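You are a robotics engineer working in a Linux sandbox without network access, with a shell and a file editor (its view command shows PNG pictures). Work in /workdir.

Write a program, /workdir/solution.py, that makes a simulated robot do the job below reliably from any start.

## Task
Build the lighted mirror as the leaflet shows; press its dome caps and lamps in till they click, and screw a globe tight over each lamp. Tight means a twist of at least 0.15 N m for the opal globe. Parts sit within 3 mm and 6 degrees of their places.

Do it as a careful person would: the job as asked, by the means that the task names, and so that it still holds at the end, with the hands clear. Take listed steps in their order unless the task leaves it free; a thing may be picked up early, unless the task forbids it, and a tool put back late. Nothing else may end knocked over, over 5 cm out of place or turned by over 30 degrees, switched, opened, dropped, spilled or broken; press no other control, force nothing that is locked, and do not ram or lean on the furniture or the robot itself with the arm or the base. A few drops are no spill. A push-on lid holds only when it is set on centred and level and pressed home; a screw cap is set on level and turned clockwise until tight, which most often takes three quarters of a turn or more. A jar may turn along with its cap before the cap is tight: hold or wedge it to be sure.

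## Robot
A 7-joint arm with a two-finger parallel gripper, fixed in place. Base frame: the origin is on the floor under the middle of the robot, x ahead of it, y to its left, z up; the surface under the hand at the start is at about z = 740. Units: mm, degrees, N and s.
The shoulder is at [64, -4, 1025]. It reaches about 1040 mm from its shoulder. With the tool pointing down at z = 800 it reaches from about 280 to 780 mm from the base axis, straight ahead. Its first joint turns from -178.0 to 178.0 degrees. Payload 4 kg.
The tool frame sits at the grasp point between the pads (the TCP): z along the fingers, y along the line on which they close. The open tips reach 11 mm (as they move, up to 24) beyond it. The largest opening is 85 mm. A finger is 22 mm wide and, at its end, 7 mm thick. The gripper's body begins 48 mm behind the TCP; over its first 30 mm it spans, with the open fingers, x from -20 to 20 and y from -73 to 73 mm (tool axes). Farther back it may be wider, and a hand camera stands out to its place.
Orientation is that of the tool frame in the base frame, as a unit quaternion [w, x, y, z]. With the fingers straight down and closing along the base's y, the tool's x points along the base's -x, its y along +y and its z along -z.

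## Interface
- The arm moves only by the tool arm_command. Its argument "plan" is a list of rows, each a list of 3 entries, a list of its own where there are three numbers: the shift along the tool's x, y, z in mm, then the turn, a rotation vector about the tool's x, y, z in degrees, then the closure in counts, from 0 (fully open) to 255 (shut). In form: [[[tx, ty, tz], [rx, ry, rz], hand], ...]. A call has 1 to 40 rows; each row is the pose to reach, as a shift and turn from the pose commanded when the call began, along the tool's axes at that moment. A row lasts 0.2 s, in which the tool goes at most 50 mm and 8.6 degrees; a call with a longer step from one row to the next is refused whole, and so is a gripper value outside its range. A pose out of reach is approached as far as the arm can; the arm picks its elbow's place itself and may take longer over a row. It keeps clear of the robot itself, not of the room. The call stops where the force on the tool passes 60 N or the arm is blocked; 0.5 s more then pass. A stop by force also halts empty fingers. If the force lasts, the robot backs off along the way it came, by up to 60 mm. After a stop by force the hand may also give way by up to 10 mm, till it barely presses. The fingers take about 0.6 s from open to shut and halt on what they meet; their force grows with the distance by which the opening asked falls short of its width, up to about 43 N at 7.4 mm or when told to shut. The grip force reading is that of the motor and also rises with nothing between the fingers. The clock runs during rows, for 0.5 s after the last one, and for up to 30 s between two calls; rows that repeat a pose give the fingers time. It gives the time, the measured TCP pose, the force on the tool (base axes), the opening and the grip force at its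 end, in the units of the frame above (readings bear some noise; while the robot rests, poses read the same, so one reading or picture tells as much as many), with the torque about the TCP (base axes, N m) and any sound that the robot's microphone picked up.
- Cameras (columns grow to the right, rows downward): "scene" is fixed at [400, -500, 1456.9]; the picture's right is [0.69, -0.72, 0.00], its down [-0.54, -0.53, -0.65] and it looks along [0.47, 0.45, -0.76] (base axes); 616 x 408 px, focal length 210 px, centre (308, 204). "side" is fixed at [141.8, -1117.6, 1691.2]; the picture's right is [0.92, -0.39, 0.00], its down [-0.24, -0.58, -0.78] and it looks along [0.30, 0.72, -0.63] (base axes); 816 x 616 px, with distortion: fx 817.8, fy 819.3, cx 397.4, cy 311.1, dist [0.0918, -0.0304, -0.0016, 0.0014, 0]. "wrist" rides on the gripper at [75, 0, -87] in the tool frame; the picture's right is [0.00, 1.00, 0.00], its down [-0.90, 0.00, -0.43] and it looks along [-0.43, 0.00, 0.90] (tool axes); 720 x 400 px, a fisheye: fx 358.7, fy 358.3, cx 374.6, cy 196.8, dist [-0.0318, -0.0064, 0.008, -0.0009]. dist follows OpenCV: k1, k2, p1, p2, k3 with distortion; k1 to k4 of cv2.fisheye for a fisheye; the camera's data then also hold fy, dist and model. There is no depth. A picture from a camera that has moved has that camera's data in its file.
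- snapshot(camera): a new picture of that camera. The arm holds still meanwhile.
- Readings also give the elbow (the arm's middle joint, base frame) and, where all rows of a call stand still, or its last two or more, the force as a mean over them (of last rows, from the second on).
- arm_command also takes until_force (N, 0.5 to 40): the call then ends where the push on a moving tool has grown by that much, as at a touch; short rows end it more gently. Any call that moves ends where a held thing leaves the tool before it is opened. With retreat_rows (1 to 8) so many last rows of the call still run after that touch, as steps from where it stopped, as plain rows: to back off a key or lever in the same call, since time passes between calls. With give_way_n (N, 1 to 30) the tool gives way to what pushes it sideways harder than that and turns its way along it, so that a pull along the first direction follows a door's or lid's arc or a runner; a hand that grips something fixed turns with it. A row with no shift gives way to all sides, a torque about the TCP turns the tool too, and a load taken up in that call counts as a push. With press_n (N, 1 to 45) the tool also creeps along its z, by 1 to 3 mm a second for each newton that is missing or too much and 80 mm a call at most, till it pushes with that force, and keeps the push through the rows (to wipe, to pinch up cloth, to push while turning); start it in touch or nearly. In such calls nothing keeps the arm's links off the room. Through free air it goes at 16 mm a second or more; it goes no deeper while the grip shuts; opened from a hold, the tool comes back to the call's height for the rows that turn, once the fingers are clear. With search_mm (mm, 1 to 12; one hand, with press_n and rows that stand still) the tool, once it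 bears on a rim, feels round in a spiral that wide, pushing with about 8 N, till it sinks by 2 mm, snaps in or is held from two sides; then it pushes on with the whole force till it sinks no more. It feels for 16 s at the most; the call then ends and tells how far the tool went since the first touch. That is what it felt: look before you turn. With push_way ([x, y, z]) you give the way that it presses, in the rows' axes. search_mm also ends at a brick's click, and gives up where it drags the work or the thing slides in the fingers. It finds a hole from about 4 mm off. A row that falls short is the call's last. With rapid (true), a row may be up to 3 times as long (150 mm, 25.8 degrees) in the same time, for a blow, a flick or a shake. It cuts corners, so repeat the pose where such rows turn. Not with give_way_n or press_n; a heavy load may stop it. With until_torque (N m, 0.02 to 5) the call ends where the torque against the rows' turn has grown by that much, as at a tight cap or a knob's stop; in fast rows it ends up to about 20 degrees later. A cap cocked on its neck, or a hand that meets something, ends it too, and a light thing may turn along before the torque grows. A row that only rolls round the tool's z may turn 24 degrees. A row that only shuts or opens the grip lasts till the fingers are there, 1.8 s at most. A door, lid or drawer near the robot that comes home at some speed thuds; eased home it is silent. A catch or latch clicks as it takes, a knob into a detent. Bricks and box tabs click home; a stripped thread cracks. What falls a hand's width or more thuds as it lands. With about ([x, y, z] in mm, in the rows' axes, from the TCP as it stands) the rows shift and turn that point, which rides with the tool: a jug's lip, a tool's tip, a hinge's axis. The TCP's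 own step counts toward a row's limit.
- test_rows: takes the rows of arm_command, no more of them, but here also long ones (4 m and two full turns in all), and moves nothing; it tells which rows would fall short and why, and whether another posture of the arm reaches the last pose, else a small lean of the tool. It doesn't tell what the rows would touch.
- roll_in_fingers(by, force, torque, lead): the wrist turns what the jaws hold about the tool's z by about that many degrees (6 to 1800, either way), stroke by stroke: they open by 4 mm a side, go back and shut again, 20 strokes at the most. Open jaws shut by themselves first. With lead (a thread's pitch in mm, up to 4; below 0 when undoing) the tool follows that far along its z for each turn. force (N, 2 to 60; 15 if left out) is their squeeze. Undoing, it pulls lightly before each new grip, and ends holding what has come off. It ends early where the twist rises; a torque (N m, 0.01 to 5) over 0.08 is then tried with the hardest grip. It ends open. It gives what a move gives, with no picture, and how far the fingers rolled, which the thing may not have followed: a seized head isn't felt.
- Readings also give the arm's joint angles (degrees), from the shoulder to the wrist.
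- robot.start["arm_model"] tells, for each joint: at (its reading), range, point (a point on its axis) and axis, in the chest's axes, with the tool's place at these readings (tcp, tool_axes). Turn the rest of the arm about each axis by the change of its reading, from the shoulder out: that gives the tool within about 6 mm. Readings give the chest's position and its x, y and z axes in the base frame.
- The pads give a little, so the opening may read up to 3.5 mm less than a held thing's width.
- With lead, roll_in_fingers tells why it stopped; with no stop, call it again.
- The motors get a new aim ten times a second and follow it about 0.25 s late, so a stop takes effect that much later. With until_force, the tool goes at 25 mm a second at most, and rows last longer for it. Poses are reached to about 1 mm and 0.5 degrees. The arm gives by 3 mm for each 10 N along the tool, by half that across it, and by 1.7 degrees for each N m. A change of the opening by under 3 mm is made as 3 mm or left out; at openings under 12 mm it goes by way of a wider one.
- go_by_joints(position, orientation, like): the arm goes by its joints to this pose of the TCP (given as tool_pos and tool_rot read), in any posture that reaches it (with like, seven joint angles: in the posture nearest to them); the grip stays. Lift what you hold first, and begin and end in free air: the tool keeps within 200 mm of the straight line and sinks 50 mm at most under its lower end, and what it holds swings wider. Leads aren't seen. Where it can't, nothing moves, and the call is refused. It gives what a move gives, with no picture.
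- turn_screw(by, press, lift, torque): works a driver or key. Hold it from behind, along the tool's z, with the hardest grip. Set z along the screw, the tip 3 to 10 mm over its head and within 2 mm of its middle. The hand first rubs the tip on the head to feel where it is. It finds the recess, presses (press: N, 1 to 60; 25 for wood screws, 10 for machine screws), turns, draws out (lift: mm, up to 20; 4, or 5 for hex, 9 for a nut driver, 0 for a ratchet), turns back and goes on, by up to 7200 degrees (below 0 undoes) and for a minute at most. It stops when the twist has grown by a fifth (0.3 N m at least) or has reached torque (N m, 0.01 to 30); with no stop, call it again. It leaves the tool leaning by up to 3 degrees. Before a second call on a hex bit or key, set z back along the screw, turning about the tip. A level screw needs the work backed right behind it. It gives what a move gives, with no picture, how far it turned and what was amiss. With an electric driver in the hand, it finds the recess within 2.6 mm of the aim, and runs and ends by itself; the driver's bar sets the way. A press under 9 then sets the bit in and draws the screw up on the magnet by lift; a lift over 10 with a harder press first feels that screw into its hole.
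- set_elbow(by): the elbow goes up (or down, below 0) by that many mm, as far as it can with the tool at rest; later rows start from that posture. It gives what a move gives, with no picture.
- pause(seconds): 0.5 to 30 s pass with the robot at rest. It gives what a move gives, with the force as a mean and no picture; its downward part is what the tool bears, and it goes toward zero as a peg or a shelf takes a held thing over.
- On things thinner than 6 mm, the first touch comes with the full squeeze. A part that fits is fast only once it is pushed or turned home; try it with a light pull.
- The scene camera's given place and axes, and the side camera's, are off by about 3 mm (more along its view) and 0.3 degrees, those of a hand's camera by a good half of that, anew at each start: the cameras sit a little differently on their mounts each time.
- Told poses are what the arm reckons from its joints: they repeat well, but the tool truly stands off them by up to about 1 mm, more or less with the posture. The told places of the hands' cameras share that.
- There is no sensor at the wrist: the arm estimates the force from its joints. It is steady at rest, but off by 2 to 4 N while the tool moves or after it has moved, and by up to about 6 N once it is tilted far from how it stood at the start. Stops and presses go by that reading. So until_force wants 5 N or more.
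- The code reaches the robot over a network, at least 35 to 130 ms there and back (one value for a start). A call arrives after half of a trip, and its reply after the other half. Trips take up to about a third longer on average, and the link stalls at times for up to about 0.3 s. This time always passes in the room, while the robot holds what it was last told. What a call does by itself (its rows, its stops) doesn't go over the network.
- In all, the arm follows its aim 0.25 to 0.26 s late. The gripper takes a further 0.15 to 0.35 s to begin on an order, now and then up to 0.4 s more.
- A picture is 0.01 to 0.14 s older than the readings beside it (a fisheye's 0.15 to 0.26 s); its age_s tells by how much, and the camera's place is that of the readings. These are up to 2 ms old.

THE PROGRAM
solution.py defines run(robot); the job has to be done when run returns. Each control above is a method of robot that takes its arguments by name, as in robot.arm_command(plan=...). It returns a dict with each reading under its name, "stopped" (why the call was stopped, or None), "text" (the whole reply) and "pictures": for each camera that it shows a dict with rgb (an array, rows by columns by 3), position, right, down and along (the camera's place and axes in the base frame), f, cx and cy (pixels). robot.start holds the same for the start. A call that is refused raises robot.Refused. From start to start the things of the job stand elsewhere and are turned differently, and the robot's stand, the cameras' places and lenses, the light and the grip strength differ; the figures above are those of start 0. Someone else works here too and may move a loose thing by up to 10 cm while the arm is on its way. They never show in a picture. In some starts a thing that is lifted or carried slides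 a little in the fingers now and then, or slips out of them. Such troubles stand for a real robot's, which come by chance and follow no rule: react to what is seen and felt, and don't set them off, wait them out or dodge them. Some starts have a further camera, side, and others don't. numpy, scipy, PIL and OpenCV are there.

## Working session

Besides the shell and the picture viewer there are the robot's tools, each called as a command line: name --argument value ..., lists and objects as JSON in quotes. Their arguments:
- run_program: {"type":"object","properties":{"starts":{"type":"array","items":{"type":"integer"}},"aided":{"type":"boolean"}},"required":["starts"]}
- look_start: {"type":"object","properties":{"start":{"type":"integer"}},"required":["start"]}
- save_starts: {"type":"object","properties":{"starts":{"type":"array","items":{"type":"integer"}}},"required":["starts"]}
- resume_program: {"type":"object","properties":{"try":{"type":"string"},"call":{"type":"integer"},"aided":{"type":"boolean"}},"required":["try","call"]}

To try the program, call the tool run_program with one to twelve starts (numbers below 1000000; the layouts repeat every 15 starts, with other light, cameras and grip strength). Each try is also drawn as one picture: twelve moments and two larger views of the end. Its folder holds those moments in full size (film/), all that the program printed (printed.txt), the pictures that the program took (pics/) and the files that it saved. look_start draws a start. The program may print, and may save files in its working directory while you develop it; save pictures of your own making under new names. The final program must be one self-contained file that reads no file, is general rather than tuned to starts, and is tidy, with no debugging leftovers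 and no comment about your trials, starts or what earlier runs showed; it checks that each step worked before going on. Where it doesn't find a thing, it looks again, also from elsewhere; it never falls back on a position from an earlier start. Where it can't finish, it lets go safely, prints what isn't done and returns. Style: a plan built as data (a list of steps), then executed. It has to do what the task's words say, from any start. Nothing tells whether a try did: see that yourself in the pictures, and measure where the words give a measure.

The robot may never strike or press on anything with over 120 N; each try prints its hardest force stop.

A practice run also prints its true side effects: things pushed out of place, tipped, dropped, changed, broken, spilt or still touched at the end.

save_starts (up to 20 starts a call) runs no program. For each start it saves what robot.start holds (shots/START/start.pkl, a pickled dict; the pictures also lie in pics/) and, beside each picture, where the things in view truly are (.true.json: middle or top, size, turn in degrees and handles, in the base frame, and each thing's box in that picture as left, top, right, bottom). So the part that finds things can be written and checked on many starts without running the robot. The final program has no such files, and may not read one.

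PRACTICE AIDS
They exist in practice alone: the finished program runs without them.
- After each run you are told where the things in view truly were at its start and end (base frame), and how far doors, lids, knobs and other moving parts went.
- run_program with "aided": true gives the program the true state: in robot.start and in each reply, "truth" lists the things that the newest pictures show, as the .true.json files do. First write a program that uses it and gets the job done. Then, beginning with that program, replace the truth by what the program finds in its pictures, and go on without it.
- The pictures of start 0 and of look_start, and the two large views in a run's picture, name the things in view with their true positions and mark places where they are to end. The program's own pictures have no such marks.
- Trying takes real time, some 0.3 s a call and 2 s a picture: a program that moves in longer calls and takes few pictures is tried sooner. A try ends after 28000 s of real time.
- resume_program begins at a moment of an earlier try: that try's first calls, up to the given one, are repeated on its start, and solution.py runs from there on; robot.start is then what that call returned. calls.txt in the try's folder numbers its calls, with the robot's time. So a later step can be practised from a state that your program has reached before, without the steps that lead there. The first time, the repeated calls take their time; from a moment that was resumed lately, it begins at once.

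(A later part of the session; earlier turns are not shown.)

```bash
cd /workdir && cat src/55_planner.py && sed -n 1,260p src/35_table.py
```

```text
# ---------------------------------------------------------------- choosing grasps, places and ways

STAGING_COST = 3.0      # of putting a part down to take it anew
GAPS = ((18, 0.0), (10, 0.2), (5, 0.6))     # how much wider than a part the fingers may open, and the cost of each
RAKE_LENGTH = 25.0
CORE = box((-3, 0, 3), (-3, 0, 3), (-3, 0, 3))


@dataclass
class Hold:
    """A thing in the hand: its pose in the tool's axes, its points there, and its width between the pads."""
    kind: Kind
    pose: np.ndarray
    width: float

    @property
    def points(self):
        return apply(self.pose, PANE_POINTS if self.kind is None else self.kind.points[::3])

    @property
    def square(self):
        """Whether the pads bear on its sides, so that pitching the hand tilts it."""
        return abs(self.pose[1, 2]) < 0.15

    @property
    def pitch(self):
        """The hand's pitch at which it stands upright."""
        return math.degrees(math.atan2(self.pose[0, 2], -self.pose[2, 2]))

    @property
    def ready(self):
        return self.square and self.kind.pitches[0] <= self.pitch <= self.kind.pitches[1]

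    def best_rest(self, pitch_now):
        """The number of the handiest rest in which it can be put down, and the hand's pitch for that."""
        if self.square:
            for number, tilt in enumerate(self.kind.rests):
                pitch = min(wrap(self.pitch + tilt), wrap(self.pitch - tilt), key=lambda p: abs(p - 8))
                if PITCHES[0] - 3 <= pitch <= PITCHES[-1] + 3:
                    return number, pitch
        return len(self.kind.rests) - 1, pitch_now

    def drop(self, pitch):
        """How far it hangs over the table when the finger tips touch."""
        turn, tips = hand_turn(0, pitch), box((-PAD_HALF, PAD_HALF), (0,), (tip_of(self.width),))
        return max(0.0, apply(turn, self.points)[:, 2].min() - apply(turn, tips)[:, 2].min())


@dataclass
class Choice:
    """A pose for the tool, with what goes with it."""
    cost: float
    tool: np.ndarray = None
    opening: float = None
    hold: Hold = None
    place: tuple = None     # a pin or socket, and the way round to put a part in there
    way: np.ndarray = None  # along which to draw the hand back, or to drag a part


NO_CHOICE = Choice(math.inf)


def cost_of(choice):
    return choice.cost


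class Planner:
    def __init__(self, arm, table):
        self.arm, self.table = arm, table
        self.random = np.random.default_rng(0)
        self.whim = 0.0     # grows after a failure, so that the next choice is another

    def effort(self, poses):
        """The cost of poses for the arm."""
        strain = self.arm.strain(poses)
        return np.where(strain > 1.02, np.inf, 1.5 * strain ** 3) + self.whim * self.random.random(np.shape(strain))

    def viewpoints(self, centre, relief):
        """Three poses from which the camera sees a point closely, from different sides."""
        side = bearing(centre - self.arm.shoulder)
        options = list(itertools.product((190, 260), (0, -40, 40, -80, 80), range(0, 61, 15), (0, -45, 45, -90, 90)))
        poses = np.array([self.arm.aimed(centre, distance, side + turn, pitch) @ shift(-25, across, 0)
                          for distance, turn, pitch, across in options])
        eyes = (poses @ self.arm.camera.mount)[:, :3, 3]
        costs = self.effort(poses) + [abs(angle_between(eye - centre, UP) - 30) / 25 + distance / 90 + abs(turn) / 200
                                      + 5 * (not relief.shows(eye, centre))
                                      for eye, (distance, turn, _, _) in zip(eyes, options)]
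        costs[relief.hand_lack(poses, 85, 12) > -15] = np.inf
        for _ in range(3):
            best = costs.argmin()
            if np.isinf(costs[best]):
                raise Trouble("no way to look at a part")
            yield poses[best]
            costs += [abs(angle_between(eye - centre, eyes[best] - centre) - 55) / 20
                      + norm(turn_of(pose.T @ poses[best])) / 100 for eye, pose in zip(eyes, poses)]

    # -- grasps

    def grasp(self, part, relief, to_use=True, limit=math.inf):
        """The best way to take a part: to put it in, or else to put it down so that it then can be."""
        kind, heading = part.kind, bearing(part.pose[:3, 2])
        if kind is GLOBE or not 10 < part.tilt < 170:
            turns = range(0, 360, 15)
        else:
            turns = [0, 180] + [side + skew for side in (90, -90) for skew in (0, -10, 10, -20, 20)]
        leans = (-24, -12, 12, 24) if kind is GLOBE else (-16, -8, 8, 16)

        def hands(pitches, leans):
            return [hand_turn(heading + turn, pitch) @ rot_x(lean)
                    for turn in turns for pitch in pitches for lean in leans]

        best = self.best_grasp(part, hands(PITCHES, [0]), relief, to_use, limit)
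        if math.isinf(best.cost) and (kind is GLOBE or self.whim):
            best = self.best_grasp(part, hands(PITCHES, leans), relief, to_use and kind is GLOBE, limit)
        if math.isinf(best.cost) and self.table.beside_leaflet(part.centre):
            best = self.best_grasp(part, hands(LOW_PITCHES, [0, *leans]), self.table.undercut(relief), False, limit)
            return best if best.tool is None else replace(best, way=-Undercut.WAY * best.tool[:3, 2])
        return replace(best, way=UP * (50 if kind is GLOBE else 40))

    def best_grasp(self, part, hands, relief, to_use, limit):
        """The best grasp with the hand turned in one of these ways."""
        kind, options = part.kind, []
        efforts = self.effort(np.array([shift(*part.centre + 8 * UP - 15 * turn[:3, 2]) @ turn for turn in hands]))
        for turn, cost in zip(hands, efforts):
            hold = Hold(kind, turn.T @ part.pose, np.ptp(part.points @ turn[:3, 1]))
            if not hold.square:     # pads on the ends of a cap or lamp hold it only where they meet them flat
                askew = math.degrees(math.asin(min(abs(hold.pose[1, 2]), 1)))
                cost += 1.5 + askew / 90 if kind is GLOBE else 9 + (90 - askew) / 4
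            if hold.ready and to_use:
                cost += abs(hold.pitch + 30 * (kind is LAMP)) / (150 if kind is LAMP else 30)
            else:
                cost += STAGING_COST * (1 + hold.best_rest(pitch_of(turn))[0]) + abs(pitch_of(turn)) / 200
            options.append((cost, turn, hold))
        best = Choice(limit)
        for cost, turn, hold in sorted(options, key=lambda option: option[0]):
            if cost >= best.cost:
                break
            if kind is GLOBE:
                choice = self.fit_round(part, turn, hold.width, relief)
            else:
                choice = self.fit_fingers(part, turn, hold, relief, hold.ready and to_use)
            choice.cost += cost
            if choice.cost < best.cost and hold.ready and to_use:
                choice.cost += min(self.seating(choice.hold, relief).cost, STAGING_COST + 1)
            best = min(best, choice, key=cost_of)
        return best

    @staticmethod
    def fit_round(part, turn, width, relief):
        """Tries the fingers round a globe, from deep and wide to shallow and narrow."""
        across = (part.points - part.centre) @ turn[:3, 1]
        places = [(x, depth) for depth in (13, 10, 7) for x in (0, -4, 4)]
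        poses = np.array([shift(*part.centre) @ turn @ shift(x, across.min() + width / 2, depth - tip_of(width))
                          for x, depth in places])
        costs = np.array([(13 - depth) / 8 + abs(x) / 12 for x, depth in places])
        costs[relief.lack(poses, hand_points(round(width))[0], 0) > -0.8] = np.inf
        best = Choice(math.inf)
        for gap, penalty in GAPS:
            if penalty + costs.min() >= best.cost:
                break
            tight, wide = (relief.hand_lack(poses, width + gap, margin) > -1.3 for margin in (2, 6))
            total = np.where(tight, np.inf, costs + penalty + wide)
            if total.min() < best.cost:
                tool = poses[total.argmin()]
                best = Choice(total.min(), tool, width + gap, Hold(GLOBE, inverse(tool) @ part.pose, width))
        return best

    @staticmethod
    def fit_fingers(part, turn, hold, relief, ready):
        """Tries the fingers at some places along a cap or lamp, each as low as the things round it allow."""
        kind, width, pitch = part.kind, hold.width, pitch_of(turn)
        side, tip = turn[:3, 1], tip_of(width)
        ahead, sin, cos = np.cross(UP, side), math.sin(math.radians(pitch)), math.cos(math.radians(pitch))
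        contacts = apply(part.pose, kind.contacts) if hold.square else part.centre + CORE
        middle, spread = contacts.mean(0), part.points @ side
        middle = middle + side * ((spread.min() + spread.max()) / 2 - middle @ side)
        poses = np.array([shift(*(middle + ahead * (11 * sin + offset) - 13 * cos * UP - tip * turn[:3, 2])) @ turn
                          for offset in np.arange(-12, 12.1, 1.5)])

        def grip_at(lifts):
            local = (contacts - (poses[:, :3, 3] + lifts[:, None] * UP)[:, None]) @ turn[:3, :3]
            depth = np.minimum(PAD_HALF - np.abs(local[..., 0]), tip - local[..., 2])
            return np.clip(depth, 0, 1).mean(1), np.clip(depth / 4, 0, 1).mean(1)

        axis, corners = part.pose[:3, 2], apply(turn, box((-PAD_HALF, PAD_HALF), (0,), (tip,)))
        bare = (corners @ axis).min() + (poses[:, :3, 3] - part.pose[:3, 3]) @ axis
        lowest = np.maximum(relief.lack(poses, hand_points(round(width))[0], 0) + 0.8, 0)
        if ready and part.tilt < 10:
            lowest = np.maximum(lowest, kind.bare + 0.1 - bare)
        least = 0.4 if hold.square else 0.6
        best = Choice(math.inf)
        for gap, penalty in GAPS:
            if penalty >= best.cost or grip_at(lowest)[0].max() < least:
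                break
            lifts, safe_lifts = (np.maximum(relief.hand_lack(poses, width + gap, margin) + 1.3, lowest)
                                 for margin in (2, 6))
            share, firm = grip_at(lifts)
            costs = np.where(share < least, np.inf, penalty + 1.5 * (1 - firm) + 2 * (share - grip_at(safe_lifts)[0]))
            costs[ready & (bare + lifts * axis[2] < kind.bare)] = np.inf
            for i in np.argsort(costs):
                if costs[i] >= best.cost:
                    break
                tool = raised(poses[i], lifts[i])
                held = Hold(kind, inverse(tool) @ part.pose, width)
                cost = costs[i] + (0 if ready else (held.drop(held.best_rest(pitch)[1]) / 4) ** 2)
                if cost < best.cost:
                    best = Choice(cost, tool, width + gap, held)
        return best

    def seating(self, hold, relief):
        """The best free pin or socket for a held part, and the way round to put it in."""
        kind, occupied = hold.kind, [self.table.place_under(part) for part in self.table.loose]
        places = [at for at in self.table.free_places(kind) if at not in occupied]
        if not places:
            return NO_CHOICE
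        options = list(itertools.product(places, 90 + np.arange(kind.spins) * 360 / kind.spins))
        to_tool = inverse(hold.pose)
        poses = np.array([self.table.frame @ flat_pose(*at, SEAT_HEIGHT, spin) @ to_tool for at, spin in options])
        costs = self.effort(poses) + [0.25 * places.index(at) for at, _ in options]
        if kind is GLOBE:       # the wrist is to start wound back, so that its first stroke is long
            costs += [abs(wrap(bearing(pose[:3, 0]) - bearing(self.arm.wrist_of(pose)) - 110)) / 15 for pose in poses]
            costs -= min(costs.min(), 2)
        best = NO_CHOICE
        for i in np.argsort(costs):
            if costs[i] >= best.cost:
                break
            tight, wide = (relief.hand_lack(poses[i:i + 1], hold.width + 9, margin)[0] for margin in (0, 4))
            cost = costs[i] + 0.8 * (wide > 0.5)
            if tight < (0.5 if kind is CAP else -1.5) and cost < best.cost:
                best = Choice(cost, poses[i], place=options[i])
        return best

    def resting_place(self, hold, to_use, away_from):
        """Where to put a held part down, so that it can be taken again in a better way."""
        table, chart, kind = self.table, self.table.chart, hold.kind
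        relief = table.relief()
        spots = chart.ground[10::20, 10::20].reshape(-1, 3)
        spots = spots[chart.at(table.inland, spots)]
        lowest = chart.at(cv2.erode(relief.heights, disc(22)), spots)
        flat = (relief.at(spots, 44) < lowest + 1) & (lowest < chart.level + 1)
        spots = np.column_stack([spots[:, :2], lowest])[flat]
        costs = (np.abs(np.linalg.norm((spots - self.arm.shoulder)[:, :2], axis=1) - 480) / 150
                 + np.linalg.norm(spots - away_from, axis=1) / 1500
                 + np.linalg.norm(spots - table.frame[:3, 3], axis=1) / 300 + (relief.at(spots, 90) - spots[:, 2]) / 60
                 + 3 * (np.linalg.norm(spots - away_from, axis=1) < 100) * (not to_use)
                 + self.whim * self.random.random(len(spots)))
        rest, pitch = hold.best_rest(pitch_of(self.arm.aim))
        limit = STAGING_COST if rest == 0 else 12   # from its handiest rest, the next grasp is to be the last
        best = NO_CHOICE
        for count, i in enumerate(np.argsort(costs)[:60]):
            if count >= 4 and best.cost < costs[i] + 12:
                break
            for heading in range(0, 360, 30):
                turn = hand_turn(heading, pitch)
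                points = apply(turn, hold.points)
                tool = shift(*(spots[i] - [*points[:, :2].mean(0), points[:, 2].min()])) @ turn
                lying, tool = Part(kind, tool @ hold.pose), raised(tool, hold.drop(pitch))
                cost = costs[i] + self.effort(tool) + self.arm.awkward * norm(turn_of(self.arm.aim.T @ tool)) / 30
                if cost < best.cost and relief.hand_lack(tool[None], hold.width + 14, 8)[0] < 1.5:
                    after = self.grasp(lying, relief, limit=min(best.cost - cost, limit)).cost if to_use else 0
                    held = Hold(kind, inverse(tool) @ lying.pose, hold.width)
                    best = min(best, Choice(cost + after + 12 * (after == limit), tool, hold=held), key=cost_of)
        if best is NO_CHOICE:
            raise Trouble("no free place on the table")
        return best

    def touching(self, part, relief):
        """Poses in which the shut finger tips bear on a part's top, and their costs."""
        turns = [hand_turn(heading, pitch) for heading in range(0, 360, 15) for pitch in range(0, 61, 15)]
        tips = box((-PAD_HALF + 3, PAD_HALF - 3), (0,), (tip_of(0),))
        touches = [apply(turn, tips[:1] if turn[2, 0] else tips).mean(0) for turn in turns]
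        top = shift(*part.centre[:2], part.points[:, 2].max())
        poses = np.array([top @ shift(*-touch) @ turn for touch, turn in zip(touches, turns)])
        return poses, self.effort(poses) + poses[:, 2, 0] + np.where(relief.hand_lack(poses, 0, 1) > 0.5, np.inf, 0)
< truncated lines 275-313 >
...              level = (poses[:, 2, 3] + lack).max() + 18
                poses[:, 2, 3] = np.maximum(poses[:, 2, 3], level)
                stops = [start] + [raised(stop, max(level - stop[2, 3], 0)) for stop in stops] + [goal]
            strain = arm.strain(np.array([arm.eased(pose, FULL_SPAN - 10) for pose in poses[::2]]))
            length = sum(norm(a[:3, 3] - b[:3, 3]) for a, b in zip(stops, stops[1:]))
            excess = max(strain.max() - max(strain[0], strain[-1], 0.95), 0)
            found.append((length + 60 * len(via) + 1500 * excess, stops))
            if not via and excess == 0 and length < norm(start[:3, 3] - goal[:3, 3]) + 160:
                break
        stops = min(found, key=lambda option: option[0])[1]
        corners = [b for a, b in zip(stops, stops[1:-1]) if not np.allclose(a, b) and not np.allclose(b, goal)]
        return [arm.eased(corner, FULL_SPAN - 10) for corner in corners] + [goal]
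# ---------------------------------------------------------------- the table seen from above

def whiteness(tints):
    return nearness(tints, WHITE, 0.12) * np.clip((tints[..., 2] - 0.55) / 0.2, 0, 1)


def woodness(tints):
    return nearness(tints, (0, 0), 0.1) * (tints[..., 2] > 0)


def spots_of(kind, chart, tints, region, count):
    """The cells of a chart at which its tints best show a lone spot of this kind's colour and size."""
    if kind is CAP:
        return chart.blobs(np.clip(-tints[..., 1] / 0.3, 0, 1) * region, 8, count)
    if kind is LAMP:
        return chart.blobs(cv2.morphologyEx(whiteness(tints), cv2.MORPH_CLOSE, disc(2)) * region, 9, count)
    return chart.blobs(whiteness(tints) * region, 20, count)


class Chart:
    """A grid laid on the table."""

    def __init__(self, origin, xs, ys, cell):
        self.origin, self.low, self.cell = origin, np.array([xs[0], ys[0]]), cell
        self.to_local = inverse(origin)
        self.level = origin[2, 3]
        xy = np.dstack(np.meshgrid(np.arange(*xs, cell), np.arange(*ys, cell), indexing="ij"))
        self.shape = xy.shape[:2]
        self.ground = apply(origin, np.dstack([xy, np.zeros(self.shape)]))

    def cells(self, points):
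        return (apply(self.to_local, points)[..., :2] - self.low) / self.cell

    def at(self, layer, points):
        cells = np.clip(np.rint(self.cells(points)).astype(int), 0, np.subtract(self.shape, 1))
        return layer[cells[..., 0], cells[..., 1]]

    def footprint(self, points, margin=0):
        mask = np.zeros(self.shape, np.uint8)
        corners = np.round(self.cells(points)[:, ::-1] * 16).astype(np.int32)
        cv2.fillConvexPoly(mask, cv2.convexHull(corners), 1, shift=4)
        return (cv2.dilate(mask, disc(round(margin / self.cell))) if margin else mask) > 0

    def mosaic(self, views, heights):
        """Tint and light at these heights over each cell, mostly from the steepest views; 0 where none shows it."""
        points = self.ground + UP * np.asarray(heights)[..., None]
        total, weights = 0, 0
        for view in views:
            pixels, rays = view.project(points), view.eye - points
            weight = np.maximum(rays[..., 2] / np.linalg.norm(rays, axis=-1), 0) ** 12 * sample(view.clear, pixels)
            total = total + sample(np.dstack([view.tint, view.light]), pixels) * weight[..., None]
            weights = weights + weight
        return (total / np.where(weights > 1e-5, weights, np.inf)[..., None]).astype(np.float32)

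    def find_box(self, inside, outside, half, yaws, band=20, rim=10):
        """The box best filled by one layer along its edge and by another round it: its pose and a score up to 1."""
        def mean(layer, kernel):
            return cv2.filter2D(layer.astype(np.float32), -1, kernel / kernel.sum(), borderType=cv2.BORDER_CONSTANT)

        reach = math.ceil((math.hypot(*half) + rim) / self.cell)
        x, y = np.mgrid[-reach:reach + 1, -reach:reach + 1] * self.cell
        found = []
        for yaw in yaws:
            cos, sin = math.cos(math.radians(yaw)), math.sin(math.radians(yaw))
            out = np.maximum(np.abs(x * cos + y * sin) - half[0], np.abs(y * cos - x * sin) - half[1])
            score = mean(inside, (out < 0) & (out > -band)) + mean(outside, (out > 0) & (out < rim)) - 1
            found.append((float(score.max()), yaw, np.unravel_index(score.argmax(), self.shape)))
        score, yaw, cell = max(found)
        return flat_pose(*self.ground[cell], bearing(self.origin[:3, 0]) + yaw), score

    def blobs(self, layer, radius, count):
        """The places where layer best shows a lone spot of this radius."""
        inner = cv2.GaussianBlur(layer.astype(np.float32), (0, 0), 0.6 * radius / self.cell)
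        score = inner - 0.7 * cv2.GaussianBlur(inner, (0, 0), 1.5 * radius / self.cell)
        peaks = np.argwhere((score >= cv2.dilate(score, disc(round(radius / self.cell)))) & (score > 0.08))
        return sorted(map(tuple, peaks), key=lambda cell: -score[cell])[:count]


def levelled(pose, z=None):
    return flat_pose(*pose[:2, 3], pose[2, 3] if z is None else z, bearing(pose[:3, 0]))


def nearest_views(views, point, count):
    return sorted((v for v in views if v.at(v.clear, [point])[0]), key=lambda v: norm(v.eye - point))[:count]


def spot_frame(views, shoulder):
    """Roughly where the frame lies, with x away from the robot; None if the pictures do not show it."""
    chart = Chart(shift(0, 0, TABLE_GUESS), (-100, 1100), (-900, 900), 4.0)
    pink = nearness(chart.mosaic(views, FRAME_TOP), PINK, 0.12)
    pose, score = chart.find_box(pink, 1 - pink, FRAME_HALF, range(-90, 90, 3), band=25, rim=14)
    if score < 0.45:
        return None
    return pose if np.dot(pose[:3, 0], pose[:3, 3] - shoulder) > 0 else pose @ rot_z(180)


class Table:
    """What is where on the table."""

    def __init__(self, frame):
        self.chart = Chart(levelled(frame), (-420, 480), (-740, 740), 2.0)
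        self.frame = frame
        self.pane = self.board = self.ribs = self.rack = self.leaflet = self.inland = None
        self.pane_home = False
        self.loose, self.seated = [], {}
        self.clutter = np.zeros(self.chart.shape, np.float32)

    # -- heights

    def heap(self, bodies):
        """A chart of the heights of convex bodies, each taken as high as its top."""
        heights = np.zeros(self.chart.shape, np.float32)
        for body in bodies:
            covered = self.chart.footprint(body)
            heights[covered] = np.maximum(heights[covered], body[:, 2].max() - self.chart.level)
        return heights

    def flat_things(self):
        things = [(self.frame, slab(FRAME_HALF, FRAME_TOP)), (self.pane, PANE_GLASS.points), (self.pane, PANE_BOSS),
                  (self.board, BOARD_EDGE.points), (self.rack, BOARD_EDGE.points + (RACK_TO_TRAY, 0, 0))]
        return [apply(pose, points) for pose, points in things if pose is not None]

    def fittings(self):
        things = [(self.rack, RACK_BODY.points), (self.frame, box((-118, -102), (-24, 24), (40,)))]
        things += [(self.frame, turned_shape((radius, top)) + (*at, 0))
                   for at in SOCKETS for radius, top in ((16.1, 24.2), (9.5, SOCKET_TOP))]
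        things += [(self.ribs, slab(RIB_HALF, RIB_TOP) + (x, 0, 0)) for x in (-RIB_AT, RIB_AT)]
        things += [(self.rack, turned_shape((8.5, 14.5)) + (RACK_TO_TRAY + x, y, 0)) for x, y in PEGS]
        return [apply(pose, points) for pose, points in things if pose is not None]

    def floor(self):
        return self.heap(self.flat_things())

    def seated_parts(self):
        return [Part(kind, self.frame @ pose) for (kind, _), pose in self.seated.items()]

    def relief(self, *but):
        """The heights of everything but these parts."""
        parts = [body for part in self.loose + self.seated_parts() if part not in but for body in part.bulk]
        return Relief(self.chart, np.maximum(self.heap(self.flat_things() + self.fittings() + parts), self.clutter))

    def undercut(self, relief):
        """A relief in which the leaflet is hollow."""
        heights = np.where(self.leaflet_heights() > 0, np.float32(LEAFLET_THICK), relief.heights - self.chart.level)
        return Undercut(self.chart, heights.astype(np.float32), self.leaflet)

    def grounded(self, part):
        """The part's pose with an error in height taken out, so that it rests on what is under it."""
        floor, heights = self.floor(), part.points[:, 2] - self.chart.level
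        gap = (heights - self.chart.at(floor, part.points)).min()
        sunk = (self.chart.at(cv2.erode(floor, disc(2)), part.points) - heights).max()
        return raised(part.pose, max(-np.clip(gap, -2, 4) if gap < 7 else -1, sunk))

    def free_places(self, kind):
        """The pins or sockets that are ready for a part of this kind."""
        return [at for at in (PINS if kind is CAP else SOCKETS) if self.pane_home and (kind, at) not in self.seated
                and (kind is not GLOBE or (LAMP, at) in self.seated)]

    def place_under(self, part):
        """The free pin or socket on which a cap or lamp stands, if any."""
        foot = apply(inverse(self.frame), part.pose[:3, 3])[:2]
        places = self.free_places(part.kind) if part.kind is not GLOBE and part.tilt < 20 else []
        return next((at for at in places if norm(foot - at) < 5), None)

    def move_frame(self, frame):
        self.frame = levelled(frame, self.chart.level)
        if self.pane_home:
            self.pane = self.frame @ shift(0, 0, FRAME_TOP)

    def leaflet_bodies(self):
        """Points on the leaflet's foot plate and on the sheet that leans back from its front."""
        if self.leaflet is None:
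            return []
        across = np.linspace(-LEAFLET_HALF, LEAFLET_HALF, 9)
        return [apply(self.leaflet, box(np.linspace(0, LEAFLET_FOOT, 9), across, (0,))),
                apply(self.leaflet @ rot_y(LEAFLET_LEAN), box((0,), across, np.linspace(0, LEAFLET_LENGTH, 9)))]

    # -- reading the pictures

    def fit_frame(self, views, held=()):
        """The frame's pose in these pictures, and the share of its outline that fits."""
        covers = [part.points for part in self.seated_parts()] + list(held)
        pieces = [FRAME_BODY] + FRAME_RINGS + ([] if self.pane_home else [FRAME_PANEL])
        slack = np.array([4, 4, 2, 0.3, 0.3, 2])
        return fit_edges([view.without(covers) for view in views], pieces, self.frame, slack, (8, 4, 2, 2))

    def read(self, views, wanted):
        """Finds everything anew in pictures of the whole table; wanted tells how many parts of each kind lie loose."""
        chart = self.chart
        wood, high = woodness(chart.mosaic(views, 0)), chart.mosaic(views, 20)
        top = self.find_top(wood)
        self.read_frame(views, high)
        self.read_leaflet(views, wood, top & ~chart.footprint(apply(self.frame, slab(FRAME_HALF, 0)), 2))
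        views = [view.without(self.leaflet_bodies()) for view in views]
        stand = self.leaflet_heights()
        if not self.pane_home:
            self.read_pane(views, high, top & (stand == 0))
        self.read_rack(views, high, top & (stand == 0))
        floor = self.floor()
        near = chart.mosaic(views, floor + 7)
        cloth = self.cloth_heights(views, top & (near[..., 0] < CLOTH_RED))
        walls = ndimage.maximum_filter1d(top, 61, axis=0, origin=-30) == 0     # none on the robot's side
        self.inland = shrunk(top, 35)
        self.clutter = np.maximum.reduce([stand, cloth, 600.0 * walls]).astype(np.float32)
        free = shrunk(top, 8) & (near[..., 2] > 0) & (stand == 0) & (cloth < 20)
        covers = self.fittings() + ([] if self.pane_home else [apply(self.pane, PANE_GLASS.points)])
        free &= cv2.dilate(self.heap(covers), disc(1)) < 17
        self.read_parts(views, wanted, free)
        free &= cv2.dilate(cloth, disc(6)) == 0
        for part in self.loose:
            free &= ~chart.footprint(part.points, 10)
        odd = free & (cv2.dilate(floor, disc(4)) < 12) & (nearness(near, (0, 0), 0.16) < 0.3)
        odd = cv2.morphologyEx(odd.astype(np.uint8), cv2.MORPH_OPEN, disc(2))
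        self.clutter = np.maximum(self.clutter, odd * (floor + 22))

    @staticmethod
    def find_top(wood):
        labels, _ = ndimage.label(cv2.morphologyEx((wood > 0.5).astype(np.uint8), cv2.MORPH_OPEN, disc(4)))
        sizes = np.bincount(labels.ravel())
        cells = np.argwhere((labels > 0) & (sizes[labels] > 0.15 * sizes[1:].max()))
        return cv2.fillConvexPoly(np.zeros(wood.shape, np.uint8), cv2.convexHull(cells[:, ::-1].copy()), 1) > 0

    def cloth_heights(self, views, blue):
        """How high the cloth can be: a point is on it only where no picture shows the wood behind it."""
        heights = np.zeros(self.chart.shape, np.float32)
        cells = np.argwhere(cv2.morphologyEx(blue.astype(np.uint8), cv2.MORPH_OPEN, disc(2)))
        if len(cells):
            area = tuple(slice(low, high + 1) for low, high in zip(cells.min(0), cells.max(0)))
            wood = [view.clear * (view.tint[..., 0] > CLOTH_RED / 2).astype(np.float32) for view in views]
            for level in range(5, 50, 5):
                points = self.chart.ground[area] + level * UP
                hidden = [sample(layer, view.project(points)) < 0.5 for view, layer in zip(views, wood)]
                heights[area][blue[area] & np.all(hidden, 0)] = level + 3
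        return cv2.morphologyEx(heights, cv2.MORPH_OPEN, disc(1))

    def leaflet_heights(self):
        if self.leaflet is None:
            return np.zeros(self.chart.shape)
        x, y, _ = np.moveaxis(apply(inverse(self.leaflet), self.chart.ground), -1, 0)
        lean = math.radians(LEAFLET_LEAN)
        heights = np.clip(x / math.tan(lean), 0, LEAFLET_LENGTH * math.cos(lean)) + LEAFLET_THICK
        return heights * ((x > -2) & (x < LEAFLET_FOOT) & (np.abs(y) < LEAFLET_HALF + 2))

    def read_leaflet(self, views, wood, region):
        """Finds the middle of the leaflet's front edge; x points back from there."""
        rough, score = self.chart.find_box((1 - wood) * region, wood, (50, LEAFLET_HALF), range(-12, 13), band=50)
        if score > 0.3:
            near = nearest_views([view for view in views if view.eye[2] > self.chart.level + 290], rough[:3, 3], 6)
            pose, _ = max((fit_edges(near, [LEAFLET_SHEET], rough @ shift(-50, y, 0),
                                     np.array([9, 9, 0.1, 0.02, 0.5, 3]), (9, 5, 3, 2)) for y in range(-36, 37, 12)),
                          key=lambda result: result[1])
            self.leaflet = levelled(pose, self.chart.level)

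    def read_frame(self, views, tints):
        pink = nearness(tints, PINK, 0.12)
        rough, score = self.chart.find_box(pink, 1 - pink, FRAME_HALF, range(-40, 41, 2), band=25)
        if score < 0.4:
            raise Trouble("the frame is not in sight")
        near = nearest_views(views, rough[:3, 3], 3)
        switch = box((-110,), (-16, -12, 12, 16), (FRAME_TOP,))
```

```bash
cd /workdir && cat src/60_job.py
```

```text
# ---------------------------------------------------------------- the job

COUNTS = {CAP: len(PINS), LAMP: len(SOCKETS), GLOBE: len(SOCKETS)}
ATTEMPTS = 12           # at each step of the plan
WRIST_SWING = 140.0     # how far the last joint turns either way in a stroke


class Builder:
    def __init__(self, robot):
        self.arm = Arm(robot)
        self.table = self.planner = self.hold = self.pane_source = None
        self.surveys = 0
        self.wound = 0.0    # how far the globe in the hand is screwed on
        self.way_out = 45 * UP
        self.failures = Trouble, robot.Refused, ValueError, cv2.error   # the last two where a picture makes no sense

    def travel(self, goal, *then):
        """Goes to goal over everything, in a posture from which the poses in then can be reached too."""
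        arm = self.arm
        arm.lift_elbow()
        corners = self.planner.route(goal, self.hold)
        if (arm.awkward and self.hold is None) or not arm.reaches(*corners, *then):
            self.straighten()
            corners = self.planner.route(goal, self.hold)
            if not arm.reaches(*corners, *then):
                raise Trouble("a pose is out of reach")
        arm.move(*corners)
        if norm(arm.state["force"]) > 14:
            raise Trouble("the hand has met something on its way")

    def straighten(self):
        """Takes the arm back to its plain posture, high over the near edge of the table."""
        arm = self.arm
        side = bearing(arm.aim[:3, 3] - arm.shoulder)
        point = arm.shoulder * [1, 1, 0] + apply(rot_z(side), (440, 0, self.table.chart.level + 260))
        lifted = raised(arm.aim, max(self.table.chart.level + 150 - arm.aim[2, 3], 0))
        arm.follow(arm.path(arm.aim, arm.eased(lifted, FULL_SPAN - 20)))
        drawn_in = arm.eased(shift(*point - lifted[:3, 3]) @ lifted, FULL_SPAN - 20)
        if arm.reaches(drawn_in):
            arm.follow(arm.path(arm.aim, drawn_in))
        arm.lift_elbow()
        arm.go_by_joints(shift(*point) @ hand_turn(side, 10))

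    # -- looking

    def find_frame(self):
        """Looks round the robot until the frame is in sight."""
        arm, views = self.arm, []
        first = bearing(arm.pose[:3, 3] - arm.shoulder)
        arm.closure = 0
        for side in sorted(range(-50, 51, 25), key=lambda side: abs(side - first / 3)):
            point = arm.shoulder * [1, 1, 0] + apply(rot_z(side), (480, 0, TABLE_GUESS))
            arm.go_by_joints(arm.aimed(point, 440, side, 25))
            arm.stay()
            views.append(arm.look())
            arm.camera.wood = wood_colour(views[-1:])
            frame = spot_frame([View(arm.camera, v.rgb, v.tool, v.width) for v in views], arm.shoulder)
            if frame is not None:
                self.table = Table(frame)
                self.planner = Planner(arm, self.table)
                return
        raise Trouble("the frame is nowhere to be seen")

    def survey(self):
        """Takes pictures of the whole table, each time from other places, and reads them."""
        arm, table, relief, views = self.arm, self.table, self.table.relief(), []
        dx, dy = ((0, 0), (40, 50), (70, -60), (20, -30))[self.surveys % 4]
        if self.hold is not None:
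            raise Trouble("the hand is not free")
        arm.closure = 0
        for row, (x, pitch) in enumerate(((-300, 5), (-100, 20), (140, 40))):
            for y in (400, 130, -130, -400)[::(-1) ** row]:
                point = apply(table.chart.origin, (x + dx, y + dy, 0))
                poses = [arm.aimed(point, 400, bearing(point - arm.shoulder), p) for p in range(pitch, 70, 5)]
                pose = next((p for p in poses if arm.strain(p) < 0.7 and relief.hand_lack(p[None], 85, 40)[0] < 0),
                            poses[-1])
                if self.surveys:
                    self.travel(pose)
                else:
                    arm.move(pose)
                if abs(arm.joints[2]) > 35 and not views:
                    arm.go_by_joints(pose)
                views.append(arm.look())
        if not self.surveys:
            calibrate(views)
            arm.camera.wood = wood_colour(views)
        self.surveys += 1
        table.read(views, {kind: count - sum(k is kind for k, _ in table.seated) for kind, count in COUNTS.items()})

    def inspect(self, part):
        """Measures a loose part from close by, from two sides or, where in doubt, from three."""
        views, seen = [], part
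        self.arm.closure = 0
        for pose in self.planner.viewpoints(part.centre, self.table.relief(part)):
            self.travel(pose)
            views.append(self.arm.look())
            if len(views) > 1:
                seen = self.table.measure_again(part, views)
                if seen.likeness > (0.8 if part.kind is LAMP else 0.96):
                    break
        if seen.likeness < 0.5:
            raise Trouble(f"the {part.kind.name} is not where it was")
        part.pose, part.likeness = self.table.grounded(seen), seen.likeness

    def look_at_hold(self):
        """Corrects the held part's pose by a picture."""
        view, hold = self.arm.look(), self.hold
        part = Part(hold.kind, view.tool @ hold.pose)
        if hold.kind.give:
            seen = refine(view, part, part.axes(view.tool[:3, 1]), hold.kind.give)
            if seen.likeness > 0.5:
                hold.pose = inverse(view.tool) @ seen.pose

    @property
    def holding(self):
        """Whether the opening fits what is to be held; a globe is wider over its neck."""
        return self.hold is not None and -5 < self.arm.width - self.hold.width < (7 if self.hold.kind is GLOBE else 5)

    def check_hold(self):
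        if not self.holding:
            raise Trouble("what the hand held has slipped out")

    # -- taking and putting down

    def choose(self, kind):
        """The part of this kind that is surest and easiest to take; one that has fallen on the frame goes first."""
        parts = [part for part in self.table.loose if part.kind is kind]
        if not parts:
            raise Trouble(f"no {kind.name} in sight")
        return min(parts, key=lambda part: self.planner.grasp(part, self.table.relief(part), limit=9).cost
                   + 20 * max(0.7 - part.likeness, 0)
                   - 8 * (self.table.on_frame(part.centre) and not self.planner.whim))

    def take(self, part, to_use):
        """Grips a loose part and lifts it; returns False where the fingers have no room for that."""
        arm, kind = self.arm, part.kind
        if kind is not LAMP or self.table.place_under(part) is None:
            self.inspect(part)
        grasp = self.planner.grasp(part, self.table.relief(part), to_use)
        if grasp.tool is None:
            return False
        arm.closure = closure_for(grasp.opening)
        self.travel(shift(*grasp.way) @ grasp.tool, grasp.tool)
        view = self.table.uncluttered([arm.look()], part.centre)[0]
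        seen = refine(view, part, shift(*part.centre), (3, 3, 0, 0, 0, 0))
        if seen.likeness < 0.35 or norm(seen.centre - part.centre) > 6:
            raise Trouble(f"the {kind.name} is not where it was")
        tool = shift(*seen.centre - part.centre) @ grasp.tool
        self.way_out = grasp.way
        arm.move(shift(*0.7 * grasp.way) @ tool)
        if arm.lower(tool, 0) > 4.5:
            raise Trouble(f"the fingers met something beside the {kind.name}")
        if arm.stopped:
            arm.rise(1.3)
        self.hold = grasp.hold
        self.hold.pose[[0, 2], 3] = (inverse(arm.pose) @ seen.pose)[[0, 2], 3]
        self.grip()
        self.table.loose.remove(part)
        self.back_off()
        self.check_hold()
        self.look_at_hold()
        return True

    def back_off(self):
        """Draws the hand back the way it came."""
        way, self.way_out = self.way_out, 45 * UP
        self.arm.move(shift(*way + 5 * UP) @ self.arm.aim, step=15)

    def make_room(self, part):
        """Takes a neighbour out of the way, or else drags the part itself into the open."""
        table, planner = self.table, self.planner
        if planner.grasp(part, table.relief(*table.loose)).tool is not None:
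            for other in sorted(table.loose, key=lambda other: norm(other.centre - part.centre))[1:4]:
                if self.take(other, to_use=False):
                    self.put_down(to_use=False)
                    return
        self.drag(part, range(0, 360, 30))

    def drag(self, part, angles):
        """Slides or rolls a part a little way under the shut finger tips, toward one of these angles."""
        arm, rake = self.arm, self.planner.raking(part, angles)
        arm.closure = closure_for(0)
        self.travel(raised(rake.tool, 30), rake.tool)
        arm.lower(rake.tool, 3, force=5)
        arm.follow(arm.path(arm.aim, shift(*rake.way - 0.5 * UP) @ arm.aim, 3.0), until_force=20)
        arm.rise(40)
        part.pose = shift(*0.7 * rake.way) @ part.pose

    def put_down(self, to_use):
        """Sets the held part on a free place of the table."""
        arm, kind = self.arm, self.hold.kind
        place = self.planner.resting_place(self.hold, to_use, arm.aim[:3, 3])
        self.travel(raised(place.tool, 30), place.tool)
        arm.lower(place.tool, 6)
        arm.rise(0.6)
        self.let_go(14)
        part = Part(kind, place.tool @ place.hold.pose)
        self.table.loose.append(part)
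        arm.rise(50)
        return part

    def grip(self):
        self.arm.grip(self.hold.width)
        self.check_hold()

    def let_go(self, gap):
        width, self.hold, self.wound = self.hold.width, None, 0.0
        self.arm.open(width + gap)

    def fetch(self, part):
        """Ends with the part in the hand, held so that it can be put in."""
        for attempt in range(7):
            if not self.take(part, to_use=True):
                self.make_room(part)
            elif self.hold.ready and self.planner.seating(self.hold, self.table.relief()).tool is not None:
                return
            else:
                part = self.put_down(to_use=True)
                if part.kind is LAMP and attempt in (2, 4):     # its blade stands awkwardly: roll it over
                    self.drag(part, [bearing(part.pose[:3, 2]) + side for side in (90, -90)])
        raise Trouble(f"could not get a good hold of a {part.kind.name}")

    # -- putting in

    def present(self):
        """Brings the held part just over a free pin or socket. Gives that place and the tool's pose when it is home."""
        arm, table, hold = self.arm, self.table, self.hold
        for _ in range(3):
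            seating = self.planner.seating(hold, table.relief()) if hold.ready else NO_CHOICE
            if seating.tool is None:
                break
            self.travel(raised(seating.tool, hold.kind.hover), seating.tool)
            self.check_hold()
            frame = self.follow_frame(arm.look())
            at, spin = seating.place
            seat = levelled(frame @ flat_pose(*at, SEAT_HEIGHT, spin))
            tool = seat @ inverse(hold.pose)
            change = inverse(seating.tool) @ tool
            if norm(change[:3, 3]) < 4 and norm(turn_of(change)) < 6:
                arm.move(raised(tool, hold.kind.hover - 8), step=10)
                tool = shift(*(tool[:3, 3] - arm.pose[:3, 3]) * [0.5, 0.5, 0]) @ tool
                return (hold.kind, at), flat_pose(*at, SEAT_HEIGHT, spin), tool
        raise Trouble(f"the {hold.kind.name} does not sit right in the hand")

    def engage(self, tool, entry):
        """Lowers the held thing onto its pin or into its socket. Gives its height over its seat."""
        arm = self.arm
        height = arm.lower(tool, 2, gently=entry + 4)
        if height > entry + 4.5:
            raise Trouble("something is in the way")
        for width in (3, 5):
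            if height < entry - 3:
                break
            arm.search(10, width)
            height = arm.pose[2, 3] - tool[2, 3]
            if norm(arm.pose[:2, 3] - tool[:2, 3]) > 6:
                raise Trouble("the hand has slid off the place")
        return height

    def push_home(self, part):
        """Presses a part that has fallen into place with the shut finger tips. Gives whether it is fast then."""
        arm, table, at = self.arm, self.table, self.table.place_under(part)
        if at is None:
            return False
        seat = flat_pose(*at, SEAT_HEIGHT, 90)
        poses, costs = self.planner.touching(Part(part.kind, table.frame @ seat), table.relief(part))
        tool = poses[costs.argmin()]
        if costs.min() < math.inf:
            arm.closure = closure_for(0)
            self.travel(raised(tool, 30), tool)
            if -3 < arm.lower(tool, 5) < 6:
                arm.press(36)
            arm.rise(40)
        if arm.clicks <= len(table.seated):     # each seated part has clicked once
            return False
        table.loose.remove(part)
        table.seated[part.kind, at] = seat
        return True

    def press_in(self, kind):
        """A cap or lamp: onto its place, and pressed until it clicks."""
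        arm, part = self.arm, self.choose(kind)
        if self.push_home(part):
            return
        self.fetch(part)
        place, seat, tool = self.present()
        clicks = arm.clicks
        if self.engage(tool, kind.entry) > kind.entry - 2 and arm.clicks == clicks:
            raise Trouble(f"the {kind.name} does not go in")
        for force in (26, 38):
            if arm.clicks == clicks:
                arm.press(force)
        if arm.clicks == clicks:
            raise Trouble(f"the {kind.name} did not click")
        self.let_go(9)
        self.table.seated[place] = seat
        arm.rise(45)

    def screw_on(self, kind):
        """A globe: over a lamp, and turned clockwise until it is tight."""
        arm = self.arm
        self.fetch(self.choose(kind))
        place, seat, tool = self.present()
        if arm.lower(raised(tool, kind.entry), 6) > 4:
            raise Trouble("the globe does not go over the lamp")
        self.check_hold()
        axis, stalls = (tool @ self.hold.pose)[:3, 3], 0
        while stalls < 3 or self.wound < THREAD_ANGLE - 60:
            if stalls > 5:
                raise Trouble("the globe jams")
            if self.wound > THREAD_ANGLE + 900:
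                raise Trouble("the globe does not get tight")
            if arm.joints[6] < 40 - WRIST_SWING:
                self.wind_back(axis)
            angle = self.twist(axis, arm.joints[6] + WRIST_SWING)
            self.wound += max(angle, 0)
            stalls = (stalls * (angle < 25) + 1) * bool(arm.stopped)
        self.check_hold()
        self.let_go(9)
        self.table.seated[place] = seat
        arm.rise(45)

    def wind_back(self, axis):
        """Takes a new grip on the globe, with the wrist turned back for another stroke."""
        arm = self.arm
        arm.open(self.hold.width + 9)
        centred = shift(*axis[:2] - arm.aim[:2, 3], 1) @ arm.aim
        self.hold.pose[:2, 3] = 0
        arm.follow(arm.path(arm.aim, centred, 3.0), rest=0)
        arm.roll(arm.joints[6] - WRIST_SWING)
        arm.lift_elbow()
        self.grip()

    def twist(self, axis, angle):
        """Turns the held globe clockwise along its thread, with a light push, until it resists. Gives the angle."""
        arm, start, before = self.arm, self.arm.aim, self.arm.joints[6]
        poses = [raised(turned_at(start, rot_z(-a), axis), -1 - THREAD_PITCH * a / 360)
                 for a in np.linspace(0, angle, math.ceil(angle / 8.2) + 1)[1:]]
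        if not arm.follow(poses, rest=1, until_torque=0.3) and "torque" not in arm.stopped:
            raise Trouble(f"the arm {arm.stopped}")
        rolled = before - arm.joints[6]
        return rolled + wrap(bearing(start[:3, 0]) - bearing(arm.pose[:3, 0]) - rolled)

    def lay_pane(self, _):
        """The pane: by its boss onto the frame's four pins, the boss toward the switch."""
        arm, table = self.arm, self.table
        seat = shift(0, 0, FRAME_TOP)
        grip = min((shift(BOSS_AT, 0, 28) @ hand_turn(heading) for heading in (90, -90)),
                   key=lambda grip: arm.strain(np.array([table.pane @ grip, table.frame @ seat @ grip])).max())
        arm.closure = 0
        self.travel(raised(table.frame @ seat @ grip, 65))
        self.follow_frame(arm.look())
        self.take_pane(grip)
        target = table.frame @ seat
        self.travel(raised(target @ inverse(self.hold.pose), 30))
        self.check_hold()
        view = arm.look()
        pane, fit = table.fit_pane([view], view.tool @ self.hold.pose)
        if fit < 0.3:
            raise Trouble("the pane has shifted in the hand")
        tool = target @ inverse(pane) @ view.tool
        arm.move(raised(tool, 20), step=8)
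        self.engage(tool, PIN_TOP - FRAME_TOP)
        if not arm.stopped and arm.pose[2, 3] > tool[2, 3] + 1:
            arm.lower(tool, 2)
        if arm.pose[2, 3] > tool[2, 3] + 5:
            raise Trouble("the pane does not go onto the pins")
        self.let_go(16)
        table.pane, table.pane_home = target, True
        arm.closure = 0
        arm.rise(70)
        view = arm.look()
        self.follow_frame(view)
        pane, fit = table.fit_pane([view], table.pane)
        off = inverse(table.pane) @ pane
        if fit < 0.3 or norm(off[:3, 3]) > 3 or norm(turn_of(off)) > 2:
            table.pane_home = False
            raise Trouble("the pane does not lie in its place")

    def take_pane(self, grip):
        arm, table = self.arm, self.table
        self.travel(raised(table.pane @ grip, 60), table.pane @ grip)
        pane, fit = table.fit_pane([arm.look()], table.pane)
        if fit < 0.4:
            raise Trouble("the pane is not where it was")
        self.pane_source = pane @ grip
        arm.closure = closure_for(2 * BOSS_RADIUS + 16)
        arm.move(raised(self.pane_source, 28))
        if arm.lower(self.pane_source, 0) > 4:
            raise Trouble("the fingers met something over the pane")
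        self.hold = Hold(None, inverse(grip), 2 * BOSS_RADIUS)
        self.hold.pose[2, 3] = (inverse(arm.pose) @ pane)[2, 3]
        self.grip()
        table.pane = None
        arm.rise(30, step=8)

    def follow_frame(self, view):
        """Corrects the frame's place by a close picture."""
        held = [] if self.hold is None else [apply(view.tool, self.hold.points)]
        frame, fit = self.table.fit_frame([view], held)
        if fit < 0.35:
            raise Trouble("the frame is not where it was")
        self.table.move_frame(frame)
        return frame

    # -- carrying out steps

    def recover(self):
        """Frees the hand after a failure."""
        arm = self.arm
        if self.wound:
            angle, self.wound = min(self.wound, THREAD_ANGLE) + 360, 0.0
            arm.unscrew(angle)
            arm.grip(self.hold.width)
        if not self.holding:
            self.hold = None
            arm.open(arm.width + 8)
            self.back_off()
        elif self.hold.kind is None:
            arm.rise(25)
            self.travel(raised(self.pane_source, 30))
            arm.lower(self.pane_source, 8)
            self.let_go(16)
            arm.rise(50)
        else:
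            self.back_off()
            self.put_down(to_use=True)

    def withdraw(self):
        """Sets down what the hand may still hold, right where it is, and lifts the hand clear."""
        arm = self.arm
        if self.hold is not None:
            arm.lower(raised(arm.aim, self.table.chart.level - arm.aim[2, 3]), 0)
            self.let_go(14)
        arm.rise(100)

    def tried(self, deed, *arguments):
        """Does something and gives whether it worked."""
        try:
            deed(*arguments)
        except self.failures as trouble:
            print(f"Trouble: {trouble}.")
            return False
        return True

    def attempt(self, action, kind, number):
        """One attempt at a step; after a failure it begins with a new look at the whole table."""
        if self.table is None:
            self.find_frame()
        if number or not self.surveys:
            self.survey()
        self.planner.whim = 0.8 * max(number - 1, 0)
        action(self, kind)

    def carry_out(self, action, kind):
        """Does one step of the plan and gives whether that worked in the end."""
        for number in range(ATTEMPTS):
            if self.tried(self.attempt, action, kind, number):
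                return True
            for _ in range(3):
                if self.tried(self.recover) or self.planner is None:
                    break
                self.planner.whim += 1
        return False


PLAN = ([("lay the pane on the pins", Builder.lay_pane, None)]
        + [(f"press in dome cap {n + 1}", Builder.press_in, CAP) for n in range(COUNTS[CAP])]
        + [(f"press in lamp {n + 1}", Builder.press_in, LAMP) for n in range(COUNTS[LAMP])]
        + [(f"screw on globe {n + 1}", Builder.screw_on, GLOBE) for n in range(COUNTS[GLOBE])])


def run(robot):
    builder, steps = Builder(robot), list(PLAN)
    while steps and builder.carry_out(*steps[0][1:]):
        steps.pop(0)
    builder.tried(builder.withdraw)
    print("Not done: " + "; ".join(name for name, _, _ in steps) + "." if steps else "The mirror is built.")
```

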